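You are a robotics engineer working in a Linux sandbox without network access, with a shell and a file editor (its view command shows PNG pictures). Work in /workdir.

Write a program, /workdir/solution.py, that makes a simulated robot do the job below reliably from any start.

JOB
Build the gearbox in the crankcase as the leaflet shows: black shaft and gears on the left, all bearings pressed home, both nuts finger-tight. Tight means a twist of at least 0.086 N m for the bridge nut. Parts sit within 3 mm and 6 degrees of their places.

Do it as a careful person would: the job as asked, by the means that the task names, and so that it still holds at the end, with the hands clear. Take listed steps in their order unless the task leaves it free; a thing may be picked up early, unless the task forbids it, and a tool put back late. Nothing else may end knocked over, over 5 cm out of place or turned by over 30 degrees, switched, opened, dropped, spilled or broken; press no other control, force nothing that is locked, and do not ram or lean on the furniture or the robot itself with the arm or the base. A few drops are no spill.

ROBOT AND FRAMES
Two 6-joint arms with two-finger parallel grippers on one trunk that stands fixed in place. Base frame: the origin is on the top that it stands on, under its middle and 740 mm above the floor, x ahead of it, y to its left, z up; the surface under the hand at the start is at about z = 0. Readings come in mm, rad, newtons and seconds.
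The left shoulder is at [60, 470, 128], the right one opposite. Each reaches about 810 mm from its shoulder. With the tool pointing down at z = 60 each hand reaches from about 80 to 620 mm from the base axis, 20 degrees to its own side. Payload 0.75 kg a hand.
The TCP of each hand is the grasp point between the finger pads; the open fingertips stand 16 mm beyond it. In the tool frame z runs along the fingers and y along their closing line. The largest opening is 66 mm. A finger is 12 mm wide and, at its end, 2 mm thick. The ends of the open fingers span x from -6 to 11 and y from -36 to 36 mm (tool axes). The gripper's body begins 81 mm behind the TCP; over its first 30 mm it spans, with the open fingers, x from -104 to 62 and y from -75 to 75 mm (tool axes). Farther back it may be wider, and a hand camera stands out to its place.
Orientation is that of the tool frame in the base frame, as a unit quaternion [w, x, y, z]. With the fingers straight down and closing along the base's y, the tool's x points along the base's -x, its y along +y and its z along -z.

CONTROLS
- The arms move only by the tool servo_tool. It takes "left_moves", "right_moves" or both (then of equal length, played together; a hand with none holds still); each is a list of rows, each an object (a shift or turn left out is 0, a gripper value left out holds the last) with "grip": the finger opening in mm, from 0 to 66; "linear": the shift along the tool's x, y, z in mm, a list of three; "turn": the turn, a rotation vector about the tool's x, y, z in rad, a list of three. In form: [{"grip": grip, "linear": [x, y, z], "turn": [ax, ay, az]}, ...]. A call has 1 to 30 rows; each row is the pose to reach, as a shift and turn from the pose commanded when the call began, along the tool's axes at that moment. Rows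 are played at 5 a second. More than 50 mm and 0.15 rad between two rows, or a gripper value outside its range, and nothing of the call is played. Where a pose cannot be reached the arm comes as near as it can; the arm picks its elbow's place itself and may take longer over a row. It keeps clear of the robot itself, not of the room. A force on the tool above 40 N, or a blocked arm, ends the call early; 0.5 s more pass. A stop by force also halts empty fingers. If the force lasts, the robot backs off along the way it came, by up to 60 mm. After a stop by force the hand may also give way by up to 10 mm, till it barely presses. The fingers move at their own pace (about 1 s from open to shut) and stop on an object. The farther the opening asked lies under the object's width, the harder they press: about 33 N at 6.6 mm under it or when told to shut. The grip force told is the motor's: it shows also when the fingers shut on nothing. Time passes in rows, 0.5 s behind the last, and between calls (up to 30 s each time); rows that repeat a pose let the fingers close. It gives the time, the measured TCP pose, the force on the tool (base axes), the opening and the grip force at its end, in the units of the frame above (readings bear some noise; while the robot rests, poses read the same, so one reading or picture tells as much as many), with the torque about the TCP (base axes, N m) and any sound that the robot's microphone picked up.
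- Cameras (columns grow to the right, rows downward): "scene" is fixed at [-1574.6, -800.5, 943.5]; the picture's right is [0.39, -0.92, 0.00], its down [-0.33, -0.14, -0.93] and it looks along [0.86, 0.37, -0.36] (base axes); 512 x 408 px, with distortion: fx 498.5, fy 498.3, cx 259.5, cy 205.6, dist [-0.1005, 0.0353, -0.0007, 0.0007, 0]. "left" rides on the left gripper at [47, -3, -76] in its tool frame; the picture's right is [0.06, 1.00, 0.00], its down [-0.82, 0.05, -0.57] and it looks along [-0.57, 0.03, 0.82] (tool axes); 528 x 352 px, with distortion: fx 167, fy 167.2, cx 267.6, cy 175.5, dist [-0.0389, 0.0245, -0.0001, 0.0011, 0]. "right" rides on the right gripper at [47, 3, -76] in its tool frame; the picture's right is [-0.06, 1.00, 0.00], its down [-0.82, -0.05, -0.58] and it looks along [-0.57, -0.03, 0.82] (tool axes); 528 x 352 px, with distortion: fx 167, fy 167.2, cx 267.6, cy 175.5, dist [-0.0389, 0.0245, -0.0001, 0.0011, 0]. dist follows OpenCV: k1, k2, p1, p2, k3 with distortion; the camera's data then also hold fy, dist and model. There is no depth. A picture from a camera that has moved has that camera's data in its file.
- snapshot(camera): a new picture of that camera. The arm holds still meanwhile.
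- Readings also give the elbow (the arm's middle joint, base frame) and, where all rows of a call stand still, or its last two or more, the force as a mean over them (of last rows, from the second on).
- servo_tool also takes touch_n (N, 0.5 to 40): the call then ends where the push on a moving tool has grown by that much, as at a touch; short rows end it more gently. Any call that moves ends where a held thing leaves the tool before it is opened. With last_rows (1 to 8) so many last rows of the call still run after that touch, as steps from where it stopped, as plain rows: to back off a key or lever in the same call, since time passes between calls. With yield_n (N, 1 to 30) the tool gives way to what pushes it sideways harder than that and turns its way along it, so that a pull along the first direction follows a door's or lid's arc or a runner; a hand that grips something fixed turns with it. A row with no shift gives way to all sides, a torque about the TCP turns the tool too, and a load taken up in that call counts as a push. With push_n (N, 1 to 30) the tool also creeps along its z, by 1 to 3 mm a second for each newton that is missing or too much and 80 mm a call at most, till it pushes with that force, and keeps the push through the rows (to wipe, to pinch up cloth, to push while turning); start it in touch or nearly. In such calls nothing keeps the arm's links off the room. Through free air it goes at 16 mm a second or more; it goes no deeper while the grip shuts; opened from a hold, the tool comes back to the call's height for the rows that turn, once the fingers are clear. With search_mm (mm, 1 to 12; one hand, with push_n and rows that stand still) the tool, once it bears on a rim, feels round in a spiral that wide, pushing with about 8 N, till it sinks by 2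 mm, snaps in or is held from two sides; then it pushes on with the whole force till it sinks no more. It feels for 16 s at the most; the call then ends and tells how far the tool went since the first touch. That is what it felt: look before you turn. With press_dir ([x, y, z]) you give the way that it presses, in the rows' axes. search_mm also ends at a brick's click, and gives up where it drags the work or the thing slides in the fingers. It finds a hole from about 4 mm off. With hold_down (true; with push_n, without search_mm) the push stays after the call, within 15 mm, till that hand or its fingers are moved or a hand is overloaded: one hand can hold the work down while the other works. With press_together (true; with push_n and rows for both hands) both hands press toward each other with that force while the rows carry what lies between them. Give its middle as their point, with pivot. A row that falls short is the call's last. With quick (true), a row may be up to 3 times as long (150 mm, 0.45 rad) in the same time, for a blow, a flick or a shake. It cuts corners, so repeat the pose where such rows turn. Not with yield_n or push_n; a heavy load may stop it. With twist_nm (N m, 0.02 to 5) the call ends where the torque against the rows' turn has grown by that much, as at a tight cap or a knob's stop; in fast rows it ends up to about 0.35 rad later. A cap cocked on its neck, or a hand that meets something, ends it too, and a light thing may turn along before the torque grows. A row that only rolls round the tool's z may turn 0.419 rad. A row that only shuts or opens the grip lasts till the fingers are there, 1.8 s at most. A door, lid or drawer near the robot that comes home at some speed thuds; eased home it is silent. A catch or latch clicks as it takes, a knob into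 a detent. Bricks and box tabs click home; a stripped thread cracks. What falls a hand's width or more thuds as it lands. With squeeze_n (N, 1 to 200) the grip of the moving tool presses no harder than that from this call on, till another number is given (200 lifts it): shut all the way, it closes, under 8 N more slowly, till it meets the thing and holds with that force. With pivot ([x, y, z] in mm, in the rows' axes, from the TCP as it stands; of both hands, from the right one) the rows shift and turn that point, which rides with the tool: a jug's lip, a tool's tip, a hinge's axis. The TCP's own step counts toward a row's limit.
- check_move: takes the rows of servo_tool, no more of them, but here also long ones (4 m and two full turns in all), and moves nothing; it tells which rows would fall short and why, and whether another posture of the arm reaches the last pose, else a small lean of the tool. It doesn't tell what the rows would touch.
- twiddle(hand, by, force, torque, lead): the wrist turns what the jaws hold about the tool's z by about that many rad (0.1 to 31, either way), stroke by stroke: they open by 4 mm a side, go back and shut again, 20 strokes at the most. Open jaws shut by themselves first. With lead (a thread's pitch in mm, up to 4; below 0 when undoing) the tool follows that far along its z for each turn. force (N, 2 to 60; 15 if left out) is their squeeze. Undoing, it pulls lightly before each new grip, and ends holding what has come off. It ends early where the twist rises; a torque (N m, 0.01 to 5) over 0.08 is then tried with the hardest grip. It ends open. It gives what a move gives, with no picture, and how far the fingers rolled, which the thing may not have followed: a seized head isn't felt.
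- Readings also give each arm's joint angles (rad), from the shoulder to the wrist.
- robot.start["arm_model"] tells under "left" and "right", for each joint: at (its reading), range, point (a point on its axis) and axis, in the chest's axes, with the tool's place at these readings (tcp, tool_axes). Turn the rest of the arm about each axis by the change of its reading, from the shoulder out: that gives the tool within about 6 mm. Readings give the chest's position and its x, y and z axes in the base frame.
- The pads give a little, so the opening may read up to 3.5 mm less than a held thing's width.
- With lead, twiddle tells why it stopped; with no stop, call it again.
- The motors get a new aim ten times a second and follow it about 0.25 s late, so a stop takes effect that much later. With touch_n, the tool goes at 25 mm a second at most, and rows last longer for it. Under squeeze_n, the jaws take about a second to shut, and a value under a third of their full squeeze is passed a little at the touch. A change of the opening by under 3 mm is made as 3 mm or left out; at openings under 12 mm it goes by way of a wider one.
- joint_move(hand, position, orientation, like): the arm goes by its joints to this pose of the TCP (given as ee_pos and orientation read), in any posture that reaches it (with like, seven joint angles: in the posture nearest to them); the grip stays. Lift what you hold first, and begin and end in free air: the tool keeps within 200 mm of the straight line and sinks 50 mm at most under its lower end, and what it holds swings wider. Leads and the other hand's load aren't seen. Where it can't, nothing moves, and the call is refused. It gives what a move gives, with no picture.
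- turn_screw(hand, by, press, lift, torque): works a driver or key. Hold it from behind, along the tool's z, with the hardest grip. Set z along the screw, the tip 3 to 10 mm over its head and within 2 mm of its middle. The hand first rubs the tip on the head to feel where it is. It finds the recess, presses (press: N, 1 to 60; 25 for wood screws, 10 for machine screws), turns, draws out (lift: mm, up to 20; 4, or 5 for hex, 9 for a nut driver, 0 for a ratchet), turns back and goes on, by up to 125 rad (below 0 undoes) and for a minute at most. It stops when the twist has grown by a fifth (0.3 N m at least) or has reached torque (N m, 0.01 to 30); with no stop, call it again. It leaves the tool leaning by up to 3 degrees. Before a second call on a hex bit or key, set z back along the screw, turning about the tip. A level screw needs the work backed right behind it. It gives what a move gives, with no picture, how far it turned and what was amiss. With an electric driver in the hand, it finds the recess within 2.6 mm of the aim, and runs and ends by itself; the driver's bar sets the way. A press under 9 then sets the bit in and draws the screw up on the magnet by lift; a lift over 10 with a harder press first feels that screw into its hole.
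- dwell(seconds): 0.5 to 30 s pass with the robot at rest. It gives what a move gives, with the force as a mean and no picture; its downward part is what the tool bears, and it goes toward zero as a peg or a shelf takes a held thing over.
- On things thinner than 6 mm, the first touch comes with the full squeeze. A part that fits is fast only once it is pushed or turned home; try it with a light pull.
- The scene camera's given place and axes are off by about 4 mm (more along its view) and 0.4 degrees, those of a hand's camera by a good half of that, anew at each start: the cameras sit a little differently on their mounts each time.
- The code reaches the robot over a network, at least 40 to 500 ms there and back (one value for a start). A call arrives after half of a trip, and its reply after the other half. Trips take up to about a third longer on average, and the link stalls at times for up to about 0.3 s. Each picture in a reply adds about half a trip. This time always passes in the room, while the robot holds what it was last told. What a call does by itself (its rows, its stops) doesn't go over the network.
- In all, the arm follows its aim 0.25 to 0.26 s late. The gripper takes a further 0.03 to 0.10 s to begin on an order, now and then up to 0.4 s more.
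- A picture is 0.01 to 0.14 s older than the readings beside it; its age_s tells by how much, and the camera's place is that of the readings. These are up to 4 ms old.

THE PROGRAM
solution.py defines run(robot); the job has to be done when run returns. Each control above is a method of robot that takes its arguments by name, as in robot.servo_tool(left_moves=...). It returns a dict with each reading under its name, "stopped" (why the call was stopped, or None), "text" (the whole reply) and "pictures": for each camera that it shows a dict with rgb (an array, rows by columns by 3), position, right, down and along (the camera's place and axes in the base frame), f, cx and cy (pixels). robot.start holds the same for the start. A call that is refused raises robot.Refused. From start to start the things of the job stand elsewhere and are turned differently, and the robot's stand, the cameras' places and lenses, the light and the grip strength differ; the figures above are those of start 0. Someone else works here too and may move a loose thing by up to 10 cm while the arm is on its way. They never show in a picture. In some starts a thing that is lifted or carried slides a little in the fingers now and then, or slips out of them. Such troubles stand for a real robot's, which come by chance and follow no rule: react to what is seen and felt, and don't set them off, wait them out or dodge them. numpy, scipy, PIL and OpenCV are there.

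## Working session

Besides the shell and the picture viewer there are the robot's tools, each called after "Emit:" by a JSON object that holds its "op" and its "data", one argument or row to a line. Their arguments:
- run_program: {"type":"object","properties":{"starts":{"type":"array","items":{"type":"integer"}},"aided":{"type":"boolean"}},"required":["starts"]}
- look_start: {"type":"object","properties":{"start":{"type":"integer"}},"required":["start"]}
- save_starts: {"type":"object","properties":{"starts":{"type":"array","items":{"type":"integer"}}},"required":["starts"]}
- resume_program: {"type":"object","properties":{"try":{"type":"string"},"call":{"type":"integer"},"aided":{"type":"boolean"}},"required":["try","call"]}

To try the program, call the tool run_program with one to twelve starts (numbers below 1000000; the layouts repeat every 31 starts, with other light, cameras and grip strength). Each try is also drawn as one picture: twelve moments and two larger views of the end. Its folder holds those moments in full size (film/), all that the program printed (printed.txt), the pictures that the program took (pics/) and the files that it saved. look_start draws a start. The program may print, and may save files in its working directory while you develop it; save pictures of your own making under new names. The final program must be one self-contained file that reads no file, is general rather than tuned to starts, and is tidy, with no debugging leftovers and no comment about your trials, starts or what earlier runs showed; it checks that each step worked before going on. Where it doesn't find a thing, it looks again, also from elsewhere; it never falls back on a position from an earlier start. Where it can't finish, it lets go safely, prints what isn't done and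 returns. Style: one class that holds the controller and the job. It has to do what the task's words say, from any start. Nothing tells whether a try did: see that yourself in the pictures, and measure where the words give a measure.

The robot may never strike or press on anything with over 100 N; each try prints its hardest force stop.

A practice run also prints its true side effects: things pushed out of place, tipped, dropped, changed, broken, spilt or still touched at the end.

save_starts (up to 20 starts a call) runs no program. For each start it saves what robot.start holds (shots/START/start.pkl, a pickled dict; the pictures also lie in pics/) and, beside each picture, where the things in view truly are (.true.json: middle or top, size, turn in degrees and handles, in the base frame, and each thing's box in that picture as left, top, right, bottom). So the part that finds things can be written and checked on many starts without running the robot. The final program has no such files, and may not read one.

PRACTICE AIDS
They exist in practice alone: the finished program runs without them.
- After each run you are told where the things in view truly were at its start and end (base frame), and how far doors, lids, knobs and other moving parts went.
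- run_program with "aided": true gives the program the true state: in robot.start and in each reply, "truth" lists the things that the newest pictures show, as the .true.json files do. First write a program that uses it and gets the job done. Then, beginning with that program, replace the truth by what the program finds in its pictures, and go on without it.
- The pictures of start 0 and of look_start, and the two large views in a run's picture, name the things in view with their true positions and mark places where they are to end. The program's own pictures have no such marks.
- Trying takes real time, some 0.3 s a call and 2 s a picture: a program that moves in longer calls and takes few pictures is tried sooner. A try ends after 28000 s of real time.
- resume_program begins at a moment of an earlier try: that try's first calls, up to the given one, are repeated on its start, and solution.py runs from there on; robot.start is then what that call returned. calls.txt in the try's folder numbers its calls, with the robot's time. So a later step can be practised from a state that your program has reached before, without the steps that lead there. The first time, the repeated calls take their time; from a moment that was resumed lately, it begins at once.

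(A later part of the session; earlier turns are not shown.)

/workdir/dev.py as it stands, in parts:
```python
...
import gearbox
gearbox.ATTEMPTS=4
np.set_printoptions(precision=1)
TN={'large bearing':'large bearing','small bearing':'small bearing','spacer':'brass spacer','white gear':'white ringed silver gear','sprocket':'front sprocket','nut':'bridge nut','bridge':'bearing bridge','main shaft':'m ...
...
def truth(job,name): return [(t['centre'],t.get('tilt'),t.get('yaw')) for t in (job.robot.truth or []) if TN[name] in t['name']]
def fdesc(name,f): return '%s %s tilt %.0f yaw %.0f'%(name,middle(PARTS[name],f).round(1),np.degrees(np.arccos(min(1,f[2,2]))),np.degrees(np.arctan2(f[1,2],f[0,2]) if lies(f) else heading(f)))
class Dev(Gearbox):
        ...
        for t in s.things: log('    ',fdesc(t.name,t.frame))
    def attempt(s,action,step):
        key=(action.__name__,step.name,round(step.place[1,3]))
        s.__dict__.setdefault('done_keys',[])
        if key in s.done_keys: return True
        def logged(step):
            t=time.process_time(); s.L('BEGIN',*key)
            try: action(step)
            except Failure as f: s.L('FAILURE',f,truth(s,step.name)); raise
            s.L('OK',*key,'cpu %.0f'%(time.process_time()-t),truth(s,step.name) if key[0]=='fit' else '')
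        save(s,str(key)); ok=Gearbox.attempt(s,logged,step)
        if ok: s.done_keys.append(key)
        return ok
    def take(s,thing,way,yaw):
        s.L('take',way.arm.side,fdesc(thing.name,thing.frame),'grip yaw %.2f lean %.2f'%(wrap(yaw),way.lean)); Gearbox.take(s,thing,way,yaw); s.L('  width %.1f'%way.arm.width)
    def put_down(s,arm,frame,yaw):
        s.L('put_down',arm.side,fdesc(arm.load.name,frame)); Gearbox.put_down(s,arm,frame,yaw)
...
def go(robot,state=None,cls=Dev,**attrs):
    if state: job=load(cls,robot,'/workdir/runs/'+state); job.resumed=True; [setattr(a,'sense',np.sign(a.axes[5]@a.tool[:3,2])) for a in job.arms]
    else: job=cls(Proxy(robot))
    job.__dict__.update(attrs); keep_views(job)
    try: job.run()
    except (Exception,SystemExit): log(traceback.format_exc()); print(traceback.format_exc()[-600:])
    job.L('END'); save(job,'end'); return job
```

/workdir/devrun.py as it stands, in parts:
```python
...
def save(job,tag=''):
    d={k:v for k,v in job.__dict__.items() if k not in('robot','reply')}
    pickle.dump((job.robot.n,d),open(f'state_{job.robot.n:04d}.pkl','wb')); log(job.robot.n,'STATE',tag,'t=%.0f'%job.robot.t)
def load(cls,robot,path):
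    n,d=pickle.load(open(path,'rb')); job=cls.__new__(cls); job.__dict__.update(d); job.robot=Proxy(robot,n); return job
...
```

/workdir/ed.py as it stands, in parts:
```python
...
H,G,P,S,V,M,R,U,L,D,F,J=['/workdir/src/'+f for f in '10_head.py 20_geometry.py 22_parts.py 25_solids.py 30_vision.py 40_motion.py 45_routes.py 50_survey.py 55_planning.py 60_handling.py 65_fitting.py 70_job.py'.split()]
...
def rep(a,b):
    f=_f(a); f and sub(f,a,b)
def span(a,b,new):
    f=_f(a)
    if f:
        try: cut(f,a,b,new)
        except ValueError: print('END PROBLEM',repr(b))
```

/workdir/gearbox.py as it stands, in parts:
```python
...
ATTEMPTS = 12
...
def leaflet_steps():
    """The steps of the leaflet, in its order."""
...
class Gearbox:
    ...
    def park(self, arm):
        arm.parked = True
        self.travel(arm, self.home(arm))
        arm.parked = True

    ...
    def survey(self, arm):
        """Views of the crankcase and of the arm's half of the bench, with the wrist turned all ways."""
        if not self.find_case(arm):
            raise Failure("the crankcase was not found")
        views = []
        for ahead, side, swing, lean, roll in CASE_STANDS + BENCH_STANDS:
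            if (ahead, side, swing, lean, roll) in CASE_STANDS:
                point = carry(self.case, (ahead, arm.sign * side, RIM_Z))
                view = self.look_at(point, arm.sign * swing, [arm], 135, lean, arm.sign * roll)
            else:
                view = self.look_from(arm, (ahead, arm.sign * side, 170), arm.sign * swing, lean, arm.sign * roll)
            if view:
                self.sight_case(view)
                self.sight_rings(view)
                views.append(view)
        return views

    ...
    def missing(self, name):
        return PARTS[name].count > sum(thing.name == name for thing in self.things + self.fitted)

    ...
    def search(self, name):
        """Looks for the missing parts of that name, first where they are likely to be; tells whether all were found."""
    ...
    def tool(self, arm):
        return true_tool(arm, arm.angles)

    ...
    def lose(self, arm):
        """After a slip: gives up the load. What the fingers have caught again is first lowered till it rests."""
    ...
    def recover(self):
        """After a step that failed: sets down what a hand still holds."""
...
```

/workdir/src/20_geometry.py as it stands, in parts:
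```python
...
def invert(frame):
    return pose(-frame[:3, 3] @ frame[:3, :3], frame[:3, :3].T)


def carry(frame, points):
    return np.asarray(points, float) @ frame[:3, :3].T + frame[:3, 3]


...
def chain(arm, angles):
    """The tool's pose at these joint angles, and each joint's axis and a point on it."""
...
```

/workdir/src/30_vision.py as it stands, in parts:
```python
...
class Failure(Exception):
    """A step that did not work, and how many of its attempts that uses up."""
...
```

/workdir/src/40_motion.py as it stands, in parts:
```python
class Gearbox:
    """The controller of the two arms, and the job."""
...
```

```bash
cd /workdir; cat src/55_planning.py src/60_handling.py src/65_fitting.py src/70_job.py; cat devrun.py
```

```text
    # Choosing the arm and its grip.

    def best_grip(self, way, site, solids):
        """The cost and the yaw of the best way to hold a part at a site, and on its way out of there."""
        arm, kind, best = way.arm, PARTS[site.name], (np.inf, None)
        hand = hand_balls(opening(kind))
        for yaw in np.arange(0, 2 * np.pi - .01, np.pi if kind.length or abs(site.frame[2, 2]) < .7 else np.pi / 12):
            goal, lift = grip_pose(kind, site.frame, yaw, way, site.floor)
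            if (carry(goal, BODY[:, :3])[:, 2] - BODY[:, 3]).min() < 8:
                continue
            out = way_out(site, goal)
            gap = clearance(np.vstack([carry_balls(shifted(goal, out * up), hand) for up in np.arange(0, site.rise, 15)]), solids)
            cost = 20 / (gap + .5) + way.upright * np.arccos(min(1, -goal[2, 2])) ** 2 + .1 * lift ** 2 if gap > 0 else np.inf
            if cost < best[0]:
                low, high = (joint_angles(arm, shifted(goal, out * up)) for up in (0, site.rise - lift))
                if low is not None and high is not None:
                    best = min(best, (cost + strain(arm, high), yaw), key=lambda entry: entry[0])
        return best

    def fittings(self, step, leans):
        """The ways to put a part in its place, cheapest first."""
        solids, found = self.solids(), []
        for arm, lean in product(self.arms, leans):
            way = Record(arm=arm, lean=lean, depth=step.depth, upright=step.upright)
            cost, way.yaw = self.best_grip(way, step, solids)
            way.cost, way.upright = 2 * cost, 0
            if way.yaw is not None:
                found.append(way)
        if not found:
            raise Failure(f"the place of the {step.name} is out of reach")
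        return sorted(found, key=lambda way: way.cost)

    def best_pick(self, site, ways, solids):
        """Of the ways to fit a part, the one that is best with picking it up at that site: cost, yaw, way."""
        best = (np.inf, None, None)
        for way in ways:
            if way.cost < best[0]:
                cost, yaw = self.best_grip(way, site, solids)
                best = min(best, (cost + way.cost, yaw, way), key=lambda entry: entry[0])
        return best

    def free_spots(self, thing, giver, taker):
        """Poses on the bench with room for a thing, those that suit both arms first.

        Shafts are laid on their side; a toppled part is turned a good way back, and will fall the rest."""
        kind, solids, found = PARTS[thing.name], self.solids(thing), []
        balls = balls_of(kind)
        tilt = side_tilt(kind) if "shaft" in thing.name or thing.frame[2, 2] < -.6 else .55 * lies(thing.frame)
        for point in grid((270, 0, 0), 420, 30).reshape(-1, 3):
            reaches = [np.linalg.norm((point - arm.shoulder)[:2]) for arm in (giver, taker)]
            if 100 < point[0] < 450 and abs(point[1]) < 430 and 230 < min(reaches) and max(reaches) < 600:
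                x, y, _ = point - giver.shoulder if toppled(thing) else taker.shoulder - point
                for yaw in np.arctan2(y, x) + np.array([0, .5, -.5] if kind.length or tilt else [0]):
                    frame = resting(kind, point, yaw, tilt)
                    gap = clearance(carry_balls(frame, balls), solids)
                    if gap > 12:
                        found.append((max(max(reaches), 380) + 2500 / min(gap, 60), frame))
        return [frame for _, frame in sorted(found, key=lambda entry: entry[0])]

    def best_spot(self, thing, lift, ways):
        """Where to set down a thing that is held that way, to be fitted in one of these if any: cost, yaw, spot."""
        solids, best, tried = self.solids(thing), (np.inf, None, None), 0
        for spot in self.free_spots(thing, lift.arm, (ways or [lift])[0].arm)[:60]:
            site = thing_of(thing.name, spot)
            cost, yaw = self.best_grip(lift, site, solids)
            if cost < best[0] - (ways[0].cost if ways else 0):
                cost += self.best_pick(site, ways, solids)[0] if ways else 0
                best = min(best, (cost, yaw, spot), key=lambda entry: entry[0])
            tried += best[0] < np.inf
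            if tried > 10:
                break
        return best

    def relay(self, thing, ways):
        """Brings a thing to a free spot from which it can be fitted in one of these ways, or at least to some spot."""
        solids, picks = self.solids(thing), []
        for arm, lean in product(self.arms, RELAY_LEANS + SIDE_LEANS):
            lift = Record(arm=arm, lean=lean, depth=PARTS[thing.name].depth, upright=3)
            picks.append((*self.best_grip(lift, thing, solids), lift))
        for onward, (cost, yaw, lift) in product((ways, []), sorted(picks, key=lambda pick: pick[0])):
            if cost < np.inf:
                _, down, spot = self.best_spot(thing, lift, onward)
                if spot is not None:
                    self.take(thing, lift, yaw)
                    self.put_down(lift.arm, spot, down)
                    return
        self.forget(thing, dud=True)
        raise Failure(f"the {thing.name} cannot be reached", 2)

    def fetch(self, step):
        """Takes the step's part into the hand that is to fit it; gives the way to fit it."""
        if not self.search(step.name) and not self.loose(step.name):
            self.duds = []
            raise Failure(f"the {step.name} was not found", ATTEMPTS // 2)
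        ways = self.fittings(step, step.leans)
        picks = [(*self.best_pick(thing, ways, self.solids(thing)), thing) for thing in self.loose(step.name)]
        cost, yaw, way, thing = min(picks, key=lambda pick: (lowest(PARTS[step.name], pick[3].frame) < 20, pick[0]))
        if toppled(thing):
            self.relay(thing, [])
            raise Failure(f"the {step.name} had to be turned over")
        if cost > ways[0].cost + step.relay:
            self.relay(thing, ways)
            cost, yaw, way = self.best_pick(thing, ways, self.solids(thing))
        if way is None:
            raise Failure(f"the {step.name} lies awkwardly")
        self.take(thing, way, yaw)
        return way

    # Picking up and carrying.

    def tool(self, arm):
        return true_tool(arm, arm.angles)

    def withdraw(self, arm, rise, way=Z):
        self.steer(arm, shifted(self.tool(arm), way * rise), stride=12)

    def take(self, thing, way, yaw):
        """Picks up a thing that is about where the list has it."""
        arm, kind = way.arm, PARTS[thing.name]
        depth, goal = kind.radius if lies(thing.frame) else way.depth, grip_pose(kind, thing.frame, yaw, way)[0]
        out, rise = way_out(thing, goal), max(thing.rise, depth + 15)
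        if not self.travel(arm, shifted(goal, out * rise), grip=opening(kind)):
            raise Failure(f"the way to the {thing.name} is blocked")
        frame = measure(self.look(arm), kind, [thing.frame], FLAT)
        if frame is not None:
            thing.frame, goal = frame, grip_pose(kind, frame, yaw, way, thing.floor)[0]
        elif not (thing.slant or toppled(thing)):
            self.forget(thing, dud=True)
            raise Failure(f"the {thing.name} is not where it was")
        for height in (*np.arange(depth + 8, thing.rise - 15, 15)[:0:-1], depth + 8, *np.linspace(depth + 2, 0, 2 + int(depth / 15))):
            lag = self.lower(arm, shifted(goal, (out - Z) * height), height)
        if abs(lag[2]) > .8:
            self.lower(arm, goal, 0)
        self.play(arm, [], grip=0, rest=3, squeeze_n=200)
        if not -4.5 < arm.width - kind.width < 1.5 + 3 * toppled(thing):
            self.play(arm, [], grip=opening(kind), rest=2)
            self.withdraw(arm, rise, out)
            self.forget(thing, dud=True)
            raise Failure(f"the {thing.name} was missed")
        arm.load, arm.way, arm.held = thing, way, invert(self.tool(arm)) @ thing.frame
        arm.held[1, 3] = arm.midline
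        self.withdraw(arm, thing.rise, out)
        thing.floor, thing.rise, thing.slant = None, HOVER, False

    def carrying(self, arm, frame, yaw):
        """The tool's pose, about at this yaw to the frame, that holds its load in the frame's place."""
        axis = DOWN @ arm.held[:3, 2]
        tool = pose(axes=turn(Z * yaw) @ turn(unit(np.cross(axis, Z) + 1e-9) * np.arccos(min(1, axis[2]))) @ DOWN)
        if PARTS[arm.load.name].length:
            tool = pose(axes=turn(-Z * wrap(heading(tool @ arm.held), np.pi))) @ tool
        return frame @ shifted(tool, -(tool @ arm.held)[:3, 3])

    def measure_load(self, arm, view):
        """Notes how the load sits in the fingers, where it may have swivelled or slid; tells whether it was seen."""
        kind, tool = PARTS[arm.load.name], view.camera @ invert(true_mount(arm))
        pads = tool @ pose((kind.pad, 0, TIP))
        frames = [shifted(pads @ pose(axes=turn(Y * swivel)) @ invert(pads) @ tool @ arm.held, -Z * slide)
                  for slide in (0, 4, 8) for swivel in (0, .25, -.25)]
        frame = measure(view, kind, frames, SHAFT_IN_HAND if "shaft" in arm.load.name else IN_HAND, pads)
        if frame is not None:
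            arm.held = invert(tool) @ frame
            if kind.rings:
                arm.midline = (arm.midline + arm.held[1, 3]) / 2
        return frame is not None

    def bring(self, arm, frame, rise, yaw):
        """Carries the load to that height over the frame's place, looks at it, and gives the tool's goal."""
        if not self.travel(arm, self.carrying(arm, shifted(frame, Z * rise), yaw)):
            raise Failure(f"the way of the {arm.load.name} is blocked")
        self.measure_load(arm, self.sight_site(arm))
        return self.carrying(arm, frame, yaw)

    def unload(self, arm):
        thing = arm.load
        thing.frame, arm.load, arm.tip = self.tool(arm) @ arm.held, None, TIP * Z
        return thing

    def let_go(self, arm, spare):
        """Opens the fingers by that much more than their load's width; gives the thing."""
        thing = self.unload(arm)
        self.play(arm, [], grip=min(OPEN, PARTS[thing.name].width + spare), rest=2)
        return thing

    def lose(self, arm):
        """After a slip: gives up the load. What the fingers have caught again is first lowered till it rests."""
        thing = self.unload(arm)
        self.forget(thing)
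        if arm.width > 3:
            arm.fix, tool = pose(), self.tool(arm)
            sunk = self.sink(arm, tool, -np.arange(3, min(40, tip_height(tool, arm.width)), 3))
            self.play(arm, [], grip=opening(PARTS[thing.name]), rest=2)
            self.withdraw(arm, 30 - sunk)
        return thing

    def put_down(self, arm, frame, yaw):
        """Sets the load down on the bench."""
        goal = self.bring(arm, frame, HOVER, yaw)
        arm.fix = pose()
        self.sink(arm, goal, (6, max(-.5, 1 - tip_height(goal, arm.width))))
        thing = self.let_go(arm, 12)
        thing.frame = shifted(frame, (thing.frame - frame)[:3, 3] * (1, 1, 0))
        self.withdraw(arm, HOVER)
        if tilt_of(frame) > .1 and "shaft" not in thing.name:
            self.forget(thing)

    def sight_site(self, arm):
        """Looks at the bolt holes from where the hand is, and notes the move that puts the arm's model right."""
        view = self.look(arm)
        rays, believed = track_bolt_holes(view, self.case, 4), view.camera
        if len(rays) >= 2:
            view.camera, _ = refine_camera(view, np.array(list(rays.values())), bolt_holes(self.case)[list(rays)],
                                           [1] * 3 + [.003] * 3)
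        arm.fix = believed @ invert(view.camera)
        return view

    def sink(self, arm, goal, heights, turning=()):
        """Comes down through these heights over the goal till something is in the way; gives the height reached.

        At the heights for turning, the hand turns to and fro, so that splines find each other."""
        height = lag = 0
        for height in heights:
            for _ in range(3):
                lag = self.lower(arm, arm.fix @ goal, height)[2]
                if lag < LAG or arm.force[2] > BEARING:
                    break
            if height in turning:
                before = self.tool(arm)[2, 3]
                self.roll(arm, .6, -.6, 0, pace=.11)
                lag += self.tool(arm)[2, 3] - before
            if lag > LAG:
                break
        return height + lag

    def push(self, arm, goal, force):
        """Presses straight down at the goal, slowly harder till something snaps, and lifts off."""
        goal = arm.fix @ goal
        self.lower(arm, goal, 6, 1.5)
        angles = self.reach(arm, goal)
        tool, axes, points = chain(arm, angles)
        load = -twists(axes, points, carry(tool, arm.tip))[2] / STIFFNESS
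        start = arm.command + angles - arm.angles
        for level in np.arange(0, force - 1, 5):
            stopped = self.play(arm, [start + load * (level + more) for more in (2.5, 5)], rest=2)
            if stopped or self.snapped:
                break
        DEBUG.append(level + 5)
        self.shift(arm, shifted(goal, 10 * Z), via=[] if stopped else [start], stride=10)

    # Fitting the parts.

    def insert(self, way, step):
        """Lowers the load into its place. On a rim it tries again a little aside, on teeth a little turned."""
        arm, kind, height = way.arm, PARTS[step.name], step.rise
        self.bring(arm, step.frame, step.rise, way.yaw)
        splines = SPLINES if step.name == "sprocket" else []
        for x, y in PROBES:
            goal = self.carrying(arm, step.frame, way.yaw)
            goal = shifted(goal, (x * np.cross(goal[:3, 1], Z) + y * goal[:3, 1]) * (step.probe, step.probe, 0))
            arm.tip = carry(arm.held, -Z * kind.height)
            release = max(step.release, (step.floor or 0) + .4 - tip_height(goal, kind.width))
            heights = np.r_[np.arange(step.entry + 12, height, 13)[::-1], step.entry + np.array([7, 2.5, -.5])]
            heights = np.r_[heights, splines if len(splines) else (step.entry - 3, step.entry - 6)]
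            heights = np.r_[heights, [height for height in (42, 33, 24, 15, 11.5, 9, 5) if height < heights[-1] - 2]]
            heights = np.r_[heights[heights > release + 1.5], release]
            height = self.sink(arm, goal, heights, splines)
            for twist in TWISTS:
                if not release + step.slack < height < step.mesh:
                    break
                self.withdraw(arm, 3)
                turned = step.frame @ pose(axes=turn(Z * twist)) @ invert(step.frame) @ goal
                height = self.sink(arm, turned, heights[heights < height + 2])
            if height < release + step.slack and self.sits_level(arm):
                return
            rise = max(6, step.entry + 15 - height)
            self.withdraw(arm, rise)
            self.measure_load(arm, self.sight_site(arm))
            height += rise
        self.withdraw(arm, max(0, step.rise - height))
        raise Failure(f"the {step.name} does not go in")

    def sits_level(self, arm):
        """Whether the load is still level; one that has met something off its middle swivels between the fingers."""
        kind = PARTS[arm.load.name]
        if not (kind.rings or kind.length) or not self.measure_load(arm, self.sight_site(arm)):
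            return True
        return tilt_of(self.tool(arm) @ arm.held) < (.035 if kind.length else .17)

    def inspect(self, arm, step):
        """The pose of the step's part against its place, if it shows on its axis there or has stuck somewhat higher."""
        level = [shifted(step.frame, Z * up) for up in np.arange(0, min(step.entry, 45) + 3, 4)]
        frame = measure(self.sight_site(arm), PARTS[step.name], level, ASKEW if step.floor else ON_AXIS)
        return None if frame is None else offset_of(step, frame)

    def check(self, step):
        """The same, once two views from different sides agree on it. Shafts are looked at slantwise."""
        offsets, height = [], max(step.rise + 10, 165 - step.frame[2, 3])
        for swing in (.9, -.9, 0, 2.0, -2.0):
            view = self.look_at(step.frame[:3, 3], swing, height=height, lean=.35 * ("shaft" in step.name))
            offset = view and self.inspect(view.arm, step)
            if offset is not None:
                if any(abs(offset[2, 3] - other[2, 3]) < 3 for other in offsets):
                    return offset
                offsets.append(offset)
        return None

    def review(self, arm, step):
        """The same for a part that the hand has just left; one view will do if it shows the part home."""
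        offset = None if "shaft" in step.name else self.inspect(arm, step)
        if offset is None or not (PARTS[step.name].rings or offset[2, 3] < 1.5):
            offset = self.check(step)
        if offset is None:
            raise Failure(f"the {step.name} does not show in its place")
        return offset

    def press(self, step, offset, force):
        """Presses a part down with both fingertips; a tilted one with one of them on its high side. Gives its new offset."""
        kind, way = PARTS[step.name], self.fittings(step, [0])[0]
        arm, yaw = way.arm, way.yaw
        if tilt_of(offset) > .08 and not kind.length:
            yaw += wrap(np.arctan2(offset[1, 2], offset[0, 2]) + np.pi / 2 - yaw, np.pi)
        goal = grip_pose(kind, shifted(step.frame, Z * max(offset[2, 3], 0)), yaw, Record(depth=0, lean=0))[0]
        if self.travel(arm, shifted(goal, Z * 25), grip=2 if "shaft" in step.name else np.clip(kind.width - 10, 18, 26)):
            self.sight_site(arm)
            self.push(arm, goal, force)
            self.withdraw(arm, 15)
        return self.review(arm, step)

    def tighten(self, step, offset):
        """Runs a nut down its stud, stroke by stroke, till it withstands the torque twice running. Gives its new offset."""
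        kind, way, stops = PARTS[step.name], self.fittings(step, [0])[0], 0
        arm, top, goal = way.arm, np.clip(offset[2, 3], 0, 8), grip_pose(kind, step.frame, way.yaw, way)[0]
        goal = goal @ pose(axes=turn(-Z * (STROKE / 2 + arm.sense * self.reach(arm, goal)[5])))
        if not self.travel(arm, shifted(goal, Z * (top + 25)), grip=opening(kind)):
            raise Failure("the way to the nut is blocked")
        self.sight_site(arm)
        self.lower(arm, arm.fix @ goal, top + 14, top + 7, top + 2)
        for _ in range(14):
            start, seated = arm.command[5], top < .1
            self.lower(arm, arm.fix @ goal, top)
            self.play(arm, [], grip=0, rest=3, squeeze_n=200 if seated else 20)
            if arm.width < kind.width - 4:
                break
            stopped = self.roll(arm, 2.5, pace=.1, twist_nm=TORQUE) if seated else self.roll(arm, STROKE, twist_nm=TORQUE / 2)
            stops = stops + 1 if stopped and "torque" in stopped and seated else 0
            top = 0 if stopped else max(0, top - STROKE * PITCH / 2 / np.pi)
            self.play(arm, [], grip=opening(kind), rest=2)
            if stops == 2:
                break
            self.roll(arm, (start - arm.command[5]) * arm.sense)
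        self.play(arm, [], grip=opening(kind), rest=2)
        self.withdraw(arm, 25)
        if stops < 2:
            raise Failure("the nut does not tighten")
        return self.review(arm, step)

    def set_in(self, step):
        """Fetches the step's part, puts it in and lets go. Gives its offset."""
        step.begun = False
        way = self.fetch(step)
        arm, step.begun, self.snapped = way.arm, True, False
        self.insert(way, step)
        self.forget(self.let_go(arm, 4 if step.floor else 7))
        self.withdraw(arm, max(step.depth + 15, step.rise - PARTS[step.name].height))
        return self.review(arm, step)

    def trace(self, step):
        """Finds out where the step's part has got to; gives its offset if that is its place or the way into it."""
        offset = self.check(step)
        if offset is None:
            self.search(step.name)
            for thing in self.loose(step.name):
                if offset_of(step, thing.frame) is not None:
                    self.forget(thing)
                    return offset_of(step, thing.frame)
        return offset

    def fit(self, step):
        """Does one step of the leaflet, or what is left of it, and checks it."""
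        offset = self.trace(step) if step.begun and self.missing(step.name) else None
        if offset is None:
            offset = self.set_in(step)
        if offset[2, 3] > step.stuck or tilt_of(offset) > (.11 if step.floor else .3):
            self.things.append(thing_of(step.name, step.frame @ offset, step.floor, max(20, step.rise - offset[2, 3])))
            raise Failure(f"the {step.name} has stuck on its way in")
        if step.name == "nut":
            offset = self.tighten(step, offset)
        elif step.floor:
            for force in (35, 45):
                offset = offset if self.snapped else self.press(step, offset, force)
            if not self.snapped:
                raise Failure(f"the {step.name} does not snap home")
        elif offset[2, 3] > 1.5 or tilt_of(offset) > .08:
            offset = self.press(step, offset, 15)
        if offset[2, 3] > 3.5:
            raise Failure(f"the {step.name} is not in its place")
        self.fitted.append(thing_of(step.name, step.frame))

    # The job.

    def recover(self):
        """After a step that failed: sets down what a hand still holds."""
        for arm in self.arms:
            if arm.load:
                _, yaw, spot = self.best_spot(arm.load, arm.way, [])
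                if spot is None:
                    raise Failure(f"there is no room to set the {arm.load.name} down")
                self.put_down(arm, spot, yaw)

    def clear_fallen(self, step):
        """Lays a shaft that lies on its side where it is easy to take, since it may hide or pin another part."""
        for thing in self.loose(step.name):
            if lies(thing.frame):
                place = thing.frame[:3, 3] * (1, 1, 0)
                self.relay(thing, self.fittings(step, step.leans))
                view = self.look_at(place)
                if view:
                    self.list_rings(view, list(filter(self.missing, RINGED)))

    def attempt(self, action, step):
        """Tries an action again and again; tells whether it worked."""
        used = 0
        while used < ATTEMPTS:
            try:
                self.recover()
                action(step)
                return True
            except Failure as failure:
                used += failure.weight
                print(f"Trouble: {failure}.")
        return False

    def build(self):
        """Gives the steps that could not be done."""
        steps = leaflet_steps()
        self.explore()
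        for step in steps:
            step.frame = self.case @ step.place
        for step in steps:
            if "shaft" in step.name:
                self.search(step.name)
                self.attempt(self.clear_fallen, step)
        for name in dict.fromkeys(step.name for step in steps):
            self.search(name)
        for index, step in enumerate(steps):
            if not self.attempt(self.fit, step):
                return steps[index:]
        return []

    def run(self):
        try:
            left = [step.name for step in self.build()]
        except (Failure, self.robot.Refused) as failure:
            left = [f"all that follows ({failure})"]
        for arm in self.arms:
            self.park(arm)
        print("Not fitted: " + ", ".join(left) + "." if left else "The gearbox is built.")


def run(robot):
    Gearbox(robot).run()
"""dev wrapper: logs every call, pickles state for resume."""
import numpy as np, pickle, time, os, json, traceback
np.set_printoptions(linewidth=200,suppress=True,precision=2)
LOG=open('log.txt','w')
def log(*a): print(*a,file=LOG,flush=True)
class Proxy:
    def __init__(s,robot,n=0): s._r=robot; s.start=robot.start; s.Refused=robot.Refused; s.n=n; s.texts=open('texts.txt','w'); s.t=0; s.truth=robot.start.get('truth')
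    def __getattr__(s,name):
        f=getattr(s._r,name)
        def g(**kw):
            s.n+=1
            try: r=f(**kw)
            except s.Refused as e:
                log(s.n,'REFUSED',name,e); raise
            s.t=r.get('t',s.t)
            if r.get('truth'): s.truth=r['truth']
            print('###',s.n,name,{k:(len(v) if k.endswith('moves') else v) for k,v in kw.items()},'\n',r['text'],file=s.texts,flush=True)
            if r.get('stopped'): log(s.n,'STOPPED',name,r['stopped'])
            return r
        return g
def save(job,tag=''):
    d={k:v for k,v in job.__dict__.items() if k not in('robot','reply')}
    pickle.dump((job.robot.n,d),open(f'state_{job.robot.n:04d}.pkl','wb')); log(job.robot.n,'STATE',tag,'t=%.0f'%job.robot.t)
def load(cls,robot,path):
    n,d=pickle.load(open(path,'rb')); job=cls.__new__(cls); job.__dict__.update(d); job.robot=Proxy(robot,n); return job
def keep_views(job):
    """store every view (small) for offline work"""
    os.makedirs('views',exist_ok=True); cls=type(job); look=cls.look
    def look2(s,arm):
        v=look(s,arm)
        pickle.dump(dict(n=s.robot.n,side=arm.side,angles=v.angles,camera=v.camera,lens=v.lens,rgb=v.rgb.astype(np.uint8),width=arm.width,arm=arm,others=[a.angles for a in s.arms],case=s.case,screens=v.screens,truth=s.robot.truth),open(f'views/{s.robot.n:04d}.pkl','wb'))
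        return v
    cls.look=look2
```

```bash
cd /workdir; python3 - <<'E'
import json,glob
for s in range(20):
    names={}
    for f in glob.glob(f'shots/{s}/**/*.true.json',recursive=True):
        d=json.load(open(f)); L=d if isinstance(d,list) else d.get('things',d)
        for t in L:
            if 'shaft' in t['name'] or 'board' in t['name']: names[t['name']]=(t.get('centre'),t.get('tilt'))
    print(s,names)
E
grep -h "is not where it was" runs/04[589]_*/log.txt | cut -c1-110 | sort | uniq | head -30
```

```text
0 {'main shaft': ([478.0, 319.0, 11.0], 97), 'output shaft': ([383.0, 286.0, 56.0], 0)}
1 {'main shaft': ([392.0, 263.0, 42.0], 0), 'output shaft': ([430.0, 75.0, 56.0], 0)}
2 {'main shaft': ([565.0, 411.0, 42.0], 0), 'output shaft': ([412.0, 331.0, 56.0], 0)}
3 {'main shaft': ([464.0, 393.0, 42.0], 0), 'output shaft': ([403.0, 274.0, 56.0], 0)}
4 {'main shaft': ([342.0, 293.0, 17.0], 82), 'output shaft': ([434.0, 242.0, 56.0], 0)}
5 {'main shaft': ([384.0, 158.0, 42.0], 0), 'output shaft': ([456.0, 80.0, 56.0], 0)}
6 {'main shaft': ([338.0, 130.0, 42.0], 0), 'output shaft': ([436.0, 142.0, 56.0], 0)}
7 {'main shaft': ([427.0, 387.0, 49.0], 0), 'output shaft': ([405.0, 320.0, 56.0], 0)}
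8 {'main shaft': ([486.0, 348.0, 42.0], 0), 'output shaft': ([431.0, 199.0, 56.0], 0)}
9 {'main shaft': ([458.0, 228.0, 42.0], 0), 'output shaft': ([400.0, 192.0, 56.0], 0)}
10 {'main shaft': ([354.0, 311.0, 42.0], 0), 'output shaft': ([412.0, 221.0, 56.0], 0)}
11 {'main shaft': ([397.0, 170.0, 49.0], 0), 'output shaft': ([396.0, 100.0, 56.0], 0)}
12 {'main shaft': ([513.0, 306.0, 42.0], 0), 'output shaft': ([379.0, 249.0, 56.0], 0)}
13 {'main shaft': ([405.0, 359.0, 49.0], 0), 'output shaft': ([397.0, 289.0, 56.0], 0)}
14 {'main shaft': ([458.0, 136.0, 42.0], 0), 'output shaft': ([406.0, 35.0, 56.0], 0)}
15 {'main shaft': ([407.0, 408.0, 11.0], 97), 'output shaft': ([378.0, 238.0, 56.0], 0)}
16 {'main shaft': ([403.0, 176.0, 42.0], 0), 'output shaft': ([467.0, 31.0, 56.0], 0)}
17 {'main shaft': ([248.0, 165.0, 42.0], 0), 'output shaft': ([406.0, 132.0, 56.0], 0)}
18 {'output shaft': ([391.0, 252.0, 56.0], 0)}
19 {'main shaft': ([556.0, 163.0, 42.0], 0), 'output shaft': ([391.0, 178.0, 56.0], 0)}
124 t=313 FAILURE the large bearing is not where it was [([345.0, 270.0, 5.0], 0, -73.0), ([276.0, 29.0, 35.0]
134 t=353 FAILURE the large bearing is not where it was [([238.0, 119.0, 5.0], 0, -27.0), ([175.0, 56.0, 5.0],
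189 t=556 FAILURE the large bearing is not where it was [([316.0, 294.0, 5.0], 0, -122.0)]
193 t=563 FAILURE the large bearing is not where it was [([316.0, 294.0, 5.0], 0, -122.0)]
197 t=571 FAILURE the large bearing is not where it was [([316.0, 294.0, 5.0], 0, -122.0)]
201 t=579 FAILURE the large bearing is not where it was [([316.0, 294.0, 5.0], 0, -122.0)]
205 t=586 FAILURE the large bearing is not where it was [([316.0, 294.0, 5.0], 0, -122.0)]
209 t=594 FAILURE the large bearing is not where it was [([316.0, 294.0, 5.0], 0, -122.0)]
213 t=602 FAILURE the large bearing is not where it was [([316.0, 294.0, 5.0], 0, -122.0)]
217 t=610 FAILURE the large bearing is not where it was [([316.0, 294.0, 5.0], 0, -122.0)]
236 t=482 FAILURE the main shaft is not where it was [([115.0, 87.0, 11.0], 97, 41.0)]
301 t=543 FAILURE the red black gear is not where it was [([118.0, 329.0, 6.0], 0, -63.0)]
307 t=610 FAILURE the red silver gear is not where it was [([383.0, 94.0, 6.0], 0, 61.0)]
332 t=556 FAILURE the yellow silver gear is not where it was [([135.0, 62.0, 6.0], 0, -33.0)]
341 t=708 FAILURE the yellow black gear is not where it was [([145.0, 133.0, 6.0], 0, 31.0)]
366 t=626 FAILURE the blue silver gear is not where it was [([202.0, -156.0, 6.0], 0, -102.0)]
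372 t=853 FAILURE the small bearing is not where it was
388 t=637 FAILURE the blue silver gear is not where it was [([-43.0, -200.0, 6.0], 0, -133.0)]
400 t=783 FAILURE the blue black gear is not where it was [([123.0, 207.0, 6.0], 0, 50.0)]
409 t=655 FAILURE the blue silver gear is not where it was [([100.0, -42.0, 6.0], 0, -156.0)]
439 t=808 FAILURE the spacer is not where it was [([276.0, 29.0, 95.0], 0, 105.0), ([208.0, 503.0, 4.0], 0, 16
466 t=868 FAILURE the spacer is not where it was
481 t=759 FAILURE the spacer is not where it was [([182.0, 427.0, 4.0], 0, 9.0)]
537 t=1004 FAILURE the small bearing is not where it was [([251.0, 193.0, 4.0], 0, 38.0)]
545 t=1045 FAILURE the sprocket is not where it was
548 t=1252 FAILURE the yellow silver gear is not where it was
562 t=1097 FAILURE the spacer is not where it was [([114.0, 170.0, 4.0], 0, 153.0), ([445.0, 445.0, 4.0], 0, 5
572 t=1082 FAILURE the sprocket is not where it was
607 t=950 FAILURE the spacer is not where it was [([440.0, 524.0, 4.0], 0, 100.0)]
803 t=1599 FAILURE the sprocket is not where it was [([152.0, -30.0, 6.0], 0, 93.0)]
```

```bash
cd /workdir; cat ed.py; cat lg.sh; cat build.py; cat t_g.py | head -40; ls runs | tail -30; df -h /workdir | tail -1; du -sh runs; free -g
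```

```text
def sub(p,a,b,n=1):
    s=open(p).read(); assert a in s,(p,a); open(p,'w').write(s.replace(a,b) if n==0 else s.replace(a,b,n))
def cut(p,a,b,new):
    s=open(p).read(); i=s.index(a); j=len(s) if b is None else s.index(b,i); open(p,'w').write(s[:i]+new+s[j:])
N='/workdir/src/52_finding.py'
H,G,P,S,V,M,R,U,L,D,F,J=['/workdir/src/'+f for f in '10_head.py 20_geometry.py 22_parts.py 25_solids.py 30_vision.py 40_motion.py 45_routes.py 50_survey.py 55_planning.py 60_handling.py 65_fitting.py 70_job.py'.split()]
import glob as _g
def _f(a):
    fs=[f for f in sorted(_g.glob('/workdir/src/*.py')) if a in open(f).read()]
    if len(fs)!=1 or open(fs[0]).read().count(a)!=1: print('ANCHOR PROBLEM',len(fs),repr(a[:70])); return None
    return fs[0]
def rep(a,b):
    f=_f(a); f and sub(f,a,b)
def span(a,b,new):
    f=_f(a)
    if f:
        try: cut(f,a,b,new)
        except ValueError: print('END PROBLEM',repr(b))
#!/bin/bash
# lg.sh RUN lo hi : compact log between call numbers
awk -v lo=$2 -v hi=$3 '$1+0>=lo && $1+0<=hi' runs/$1/log.txt | grep -vE "STATE|look_at" | sed -E 's/ t=[0-9]+ +/ /; s/\.0([],)])/\1/g; s/ +/ /g; s/\[ /[/g; s/ \]/]/g; s/; the commanded pose is now the measured one//; s/array//g' | cut -c1-${4:-170}
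import glob
open('/workdir/gearbox.py','w').write(''.join(open(f).read() for f in sorted(glob.glob('/workdir/src/*.py'))))
from off import *
import sys
def one(a):
    n,name,tilt=a
    job,T,_=pickle.load(open(f'/workdir/v/stock{n}.pkl','rb')); job.__class__=Gearbox; job.duds=[]; job.things=[]
    steps=leaflet_steps()
    for st in steps:
        st.frame=job.case@st.place
        if st.name==name: break
        job.fitted.append(thing_of(st.name,st.frame))
    kind=PARTS[name]; sol=job.solids(); lines=[f'{name} layout {n} tilt {tilt} case {job.case[:2,3].round()}']; ok=tot=0
    for x in range(84,-50,-12):
        row=''
        for y in range(96,-97,-12):
            fr=resting(kind,carry(job.case,(x,y,FLOOR_Z)),np.random.rand()*6.3,tilt)
            inside=cv2.pointPolygonTest(CASE_WALL.astype(np.float32),(x,y),False)>0
            if not inside or clearance(carry_balls(shifted(fr,Z),balls_of(kind)),sol)<-.5 or (abs(x)<20 and abs(y)<42): row+=' .'; continue
            t=thing_of(name,fr,rise=55,slant=True); c=np.inf
            for arm,lean in product(job.arms,RELAY_LEANS+SIDE_LEANS):
                if c==np.inf: c=job.best_grip(Record(arm=arm,lean=lean,depth=kind.depth,upright=3),t,sol)[0]
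            row+=' o' if c<np.inf else ' X'; ok+=c<np.inf; tot+=1
        lines.append(row)
    lines[0]+=' ok %d/%d'%(ok,tot); return lines
if __name__=='__main__':
    from multiprocessing import Pool
    A=[(5,'spacer',0),(5,'small bearing',0),(5,'nut',0),(3,'small bearing',0),(3,'red black gear',0),(3,'large bearing',1.57)]
    with Pool(2) as p: R=p.map(one,A,1)
    for i in range(0,len(R),3):
        for rows in zip(*R[i:i+3]): print(' | '.join(r.ljust(50)[:60] for r in rows))
047_start17
047_start18
047_start19
047_start6
047_start8
047_start9
048_start0
048_start11
048_start12
048_start13
048_start15
048_start16
048_start17
048_start19
048_start2
048_start4
048_start7
048_start9
049_start1
049_start12
049_start13
049_start14
049_start15
049_start18
049_start2
049_start3
049_start4
049_start6
049_start8
049_start9
/dev/vda        252G  9.2G   72G  12% /
7.7G	runs
               total        used        free      shared  buff/cache   available
Mem:               3           0           3           0           0           3
Swap:              0           0           0
```

```bash
cd /workdir; cp -r src src_v6; cat > e2.py <<'E'
from ed import *
span('''    def attempt(self, action, step):''',None,'''    def attempt(self, action, *arguments):
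        """Tries an action again and again, with empty hands; tells whether it worked."""
        used = 0
        while used < ATTEMPTS:
            try:
                self.recover()
                action(*arguments)
                return True
            except (Failure, self.robot.Refused) as failure:
                used += getattr(failure, "weight", 1)
                print(f"Trouble: {failure}.")
        return False

    def lay_out(self, steps):
        """Makes sure that every part is on the list before the first one is fitted."""
        for step in steps:
            step.frame = self.case @ step.place
        for step in steps:
            if "shaft" in step.name:
                self.search(step.name)
                self.attempt(self.clear_fallen, step)
        for name in dict.fromkeys(step.name for step in steps):
            self.search(name)

    def retire(self):
        for arm in self.arms:
            self.park(arm)

    def run(self):
        steps = leaflet_steps()
        if self.attempt(self.explore) and self.attempt(self.lay_out, steps):
            while steps and self.attempt(self.fit, steps[0]):
                steps.pop(0)
        self.attempt(self.retire)
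        print(f"Not fitted: {', '.join(step.name for step in steps)}." if steps else "The gearbox is built.")


def run(robot):
    Gearbox(robot).run()
''')
rep('''raise Failure("the crankcase was not found")''','''raise Failure("the crankcase was not found", ATTEMPTS // 2)''')
rep('''                if spot is None:
                    raise Failure(f"there is no room to set the {arm.load.name} down")
                self.put_down(arm, spot, yaw)''','''                if spot is None:
                    self.lose(arm)
                else:
                    self.put_down(arm, spot, yaw)''')
E
python3 e2.py; python3 build.py
python3 - <<'E'
s=open('/workdir/dev.py').read()
s=s.replace("gearbox.ATTEMPTS=4\n","")
a=s.index("    def attempt(s,action,step):"); b=s.index("    def take(s,thing")
s=s[:a]+'''    def lay_out(s,steps):
        if s.resumed:
            for step in steps: step.frame=s.case@step.place
        else: Gearbox.lay_out(s,steps)
    def attempt(s,action,*a):
        if action.__name__ not in('fit','clear_fallen'): return Gearbox.attempt(s,action,*a)
        step=a[0]; key=(action.__name__,step.name,round(step.place[1,3]))
        s.__dict__.setdefault('done_keys',[])
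        if key in s.done_keys: return True
        def logged(step):
            t=time.process_time(); s.L('BEGIN',*key)
            try: action(step)
            except Failure as f: s.L('FAILURE',f,truth(s,step.name)); raise
            s.L('OK',*key,'cpu %.0f'%(time.process_time()-t),truth(s,step.name) if key[0]=='fit' else '')
        save(s,str(key)); ok=Gearbox.attempt(s,logged,step)
        if ok: s.done_keys.append(key)
        return ok
    def strays(s,name,point,half,*a,**k):
        n=s.robot.n; t=time.process_time(); r=Gearbox.strays(s,name,point,half,*a,**k)
        s.L('  strays',n,name,point,half,'cpu %.0f'%(time.process_time()-t),' ; '.join('%.2f %s'%(sc,fdesc('',f)) for sc,f in r[:3]),'TRUE',truth(s,name)); return r
    def scan(s,name,points,swings):
        if s.missing(name): s.L('  scan',name,len(points))
        Gearbox.scan(s,name,points,swings)
'''+s[b:]
open('/workdir/dev.py','w').write(s)
E
cat > inj.py <<'E'
"""dev only: whole job with a few parts dropped on their way over the crankcase."""
from dev import *
class Inj(Dev):
    armed=None; count=3; cap=4200; plan=None
    def call(s,control,**k):
        if s.armed and control=='servo_tool':
            arm=s.armed; key=arm.side+'_moves'
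            if key in k and arm.load:
                rows=k[key]; base=chain(arm,arm.command)[0]; fix=s.tool(arm)@invert(chain(arm,arm.angles)[0])
                P=np.array([carry(fix@base,r.get('linear',[0,0,0])) for r in rows]); d=np.linalg.norm((P-s.aim)[:,:2],axis=1)
                ok=np.flatnonzero(d<s.dist)
                if len(ok) and len(rows)>1:
                    s.armed=None; i=int(ok[0]); w=float(min(66,arm.width+7))
                    k[key]=rows[:i+1][-22:]+[dict(rows[i],grip=w)]*3+[dict(rows[i],grip=0.)]*4
                    name=arm.load.name; Dev.call(s,control,**k); s.L('INJECTED',name,'at',P[i]-s.case[:3,3]); return 'lost'
        return Dev.call(s,control,**k)
    def insert(s,way,step):
        if s.plan is None:
            s.rng=np.random.default_rng(int(os.getcwd().split('start')[-1])); s.plan=[(st.name,round(st.place[1,3])) for st in s.rng.choice(leaflet_steps(),s.count,replace=False)]; s.L('PLAN',s.plan)
        key=(step.name,round(step.place[1,3]))
        if key in s.plan:
            s.plan.remove(key); s.armed=way.arm; s.aim=step.frame[:3,3]; s.dist=s.rng.choice([15,45,70,100])
        try: Dev.insert(s,way,step)
        finally: s.armed=None
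E
cat > solution.py <<'E'
import sys; sys.path.insert(0,'/workdir')
from inj import *
def run(robot): go(robot,cls=Inj)
E
python3 -c "
import os; os.chdir('/tmp')
import sys; sys.path.insert(0,'/workdir'); import inj; print('ok')"
```

```text
ok
```

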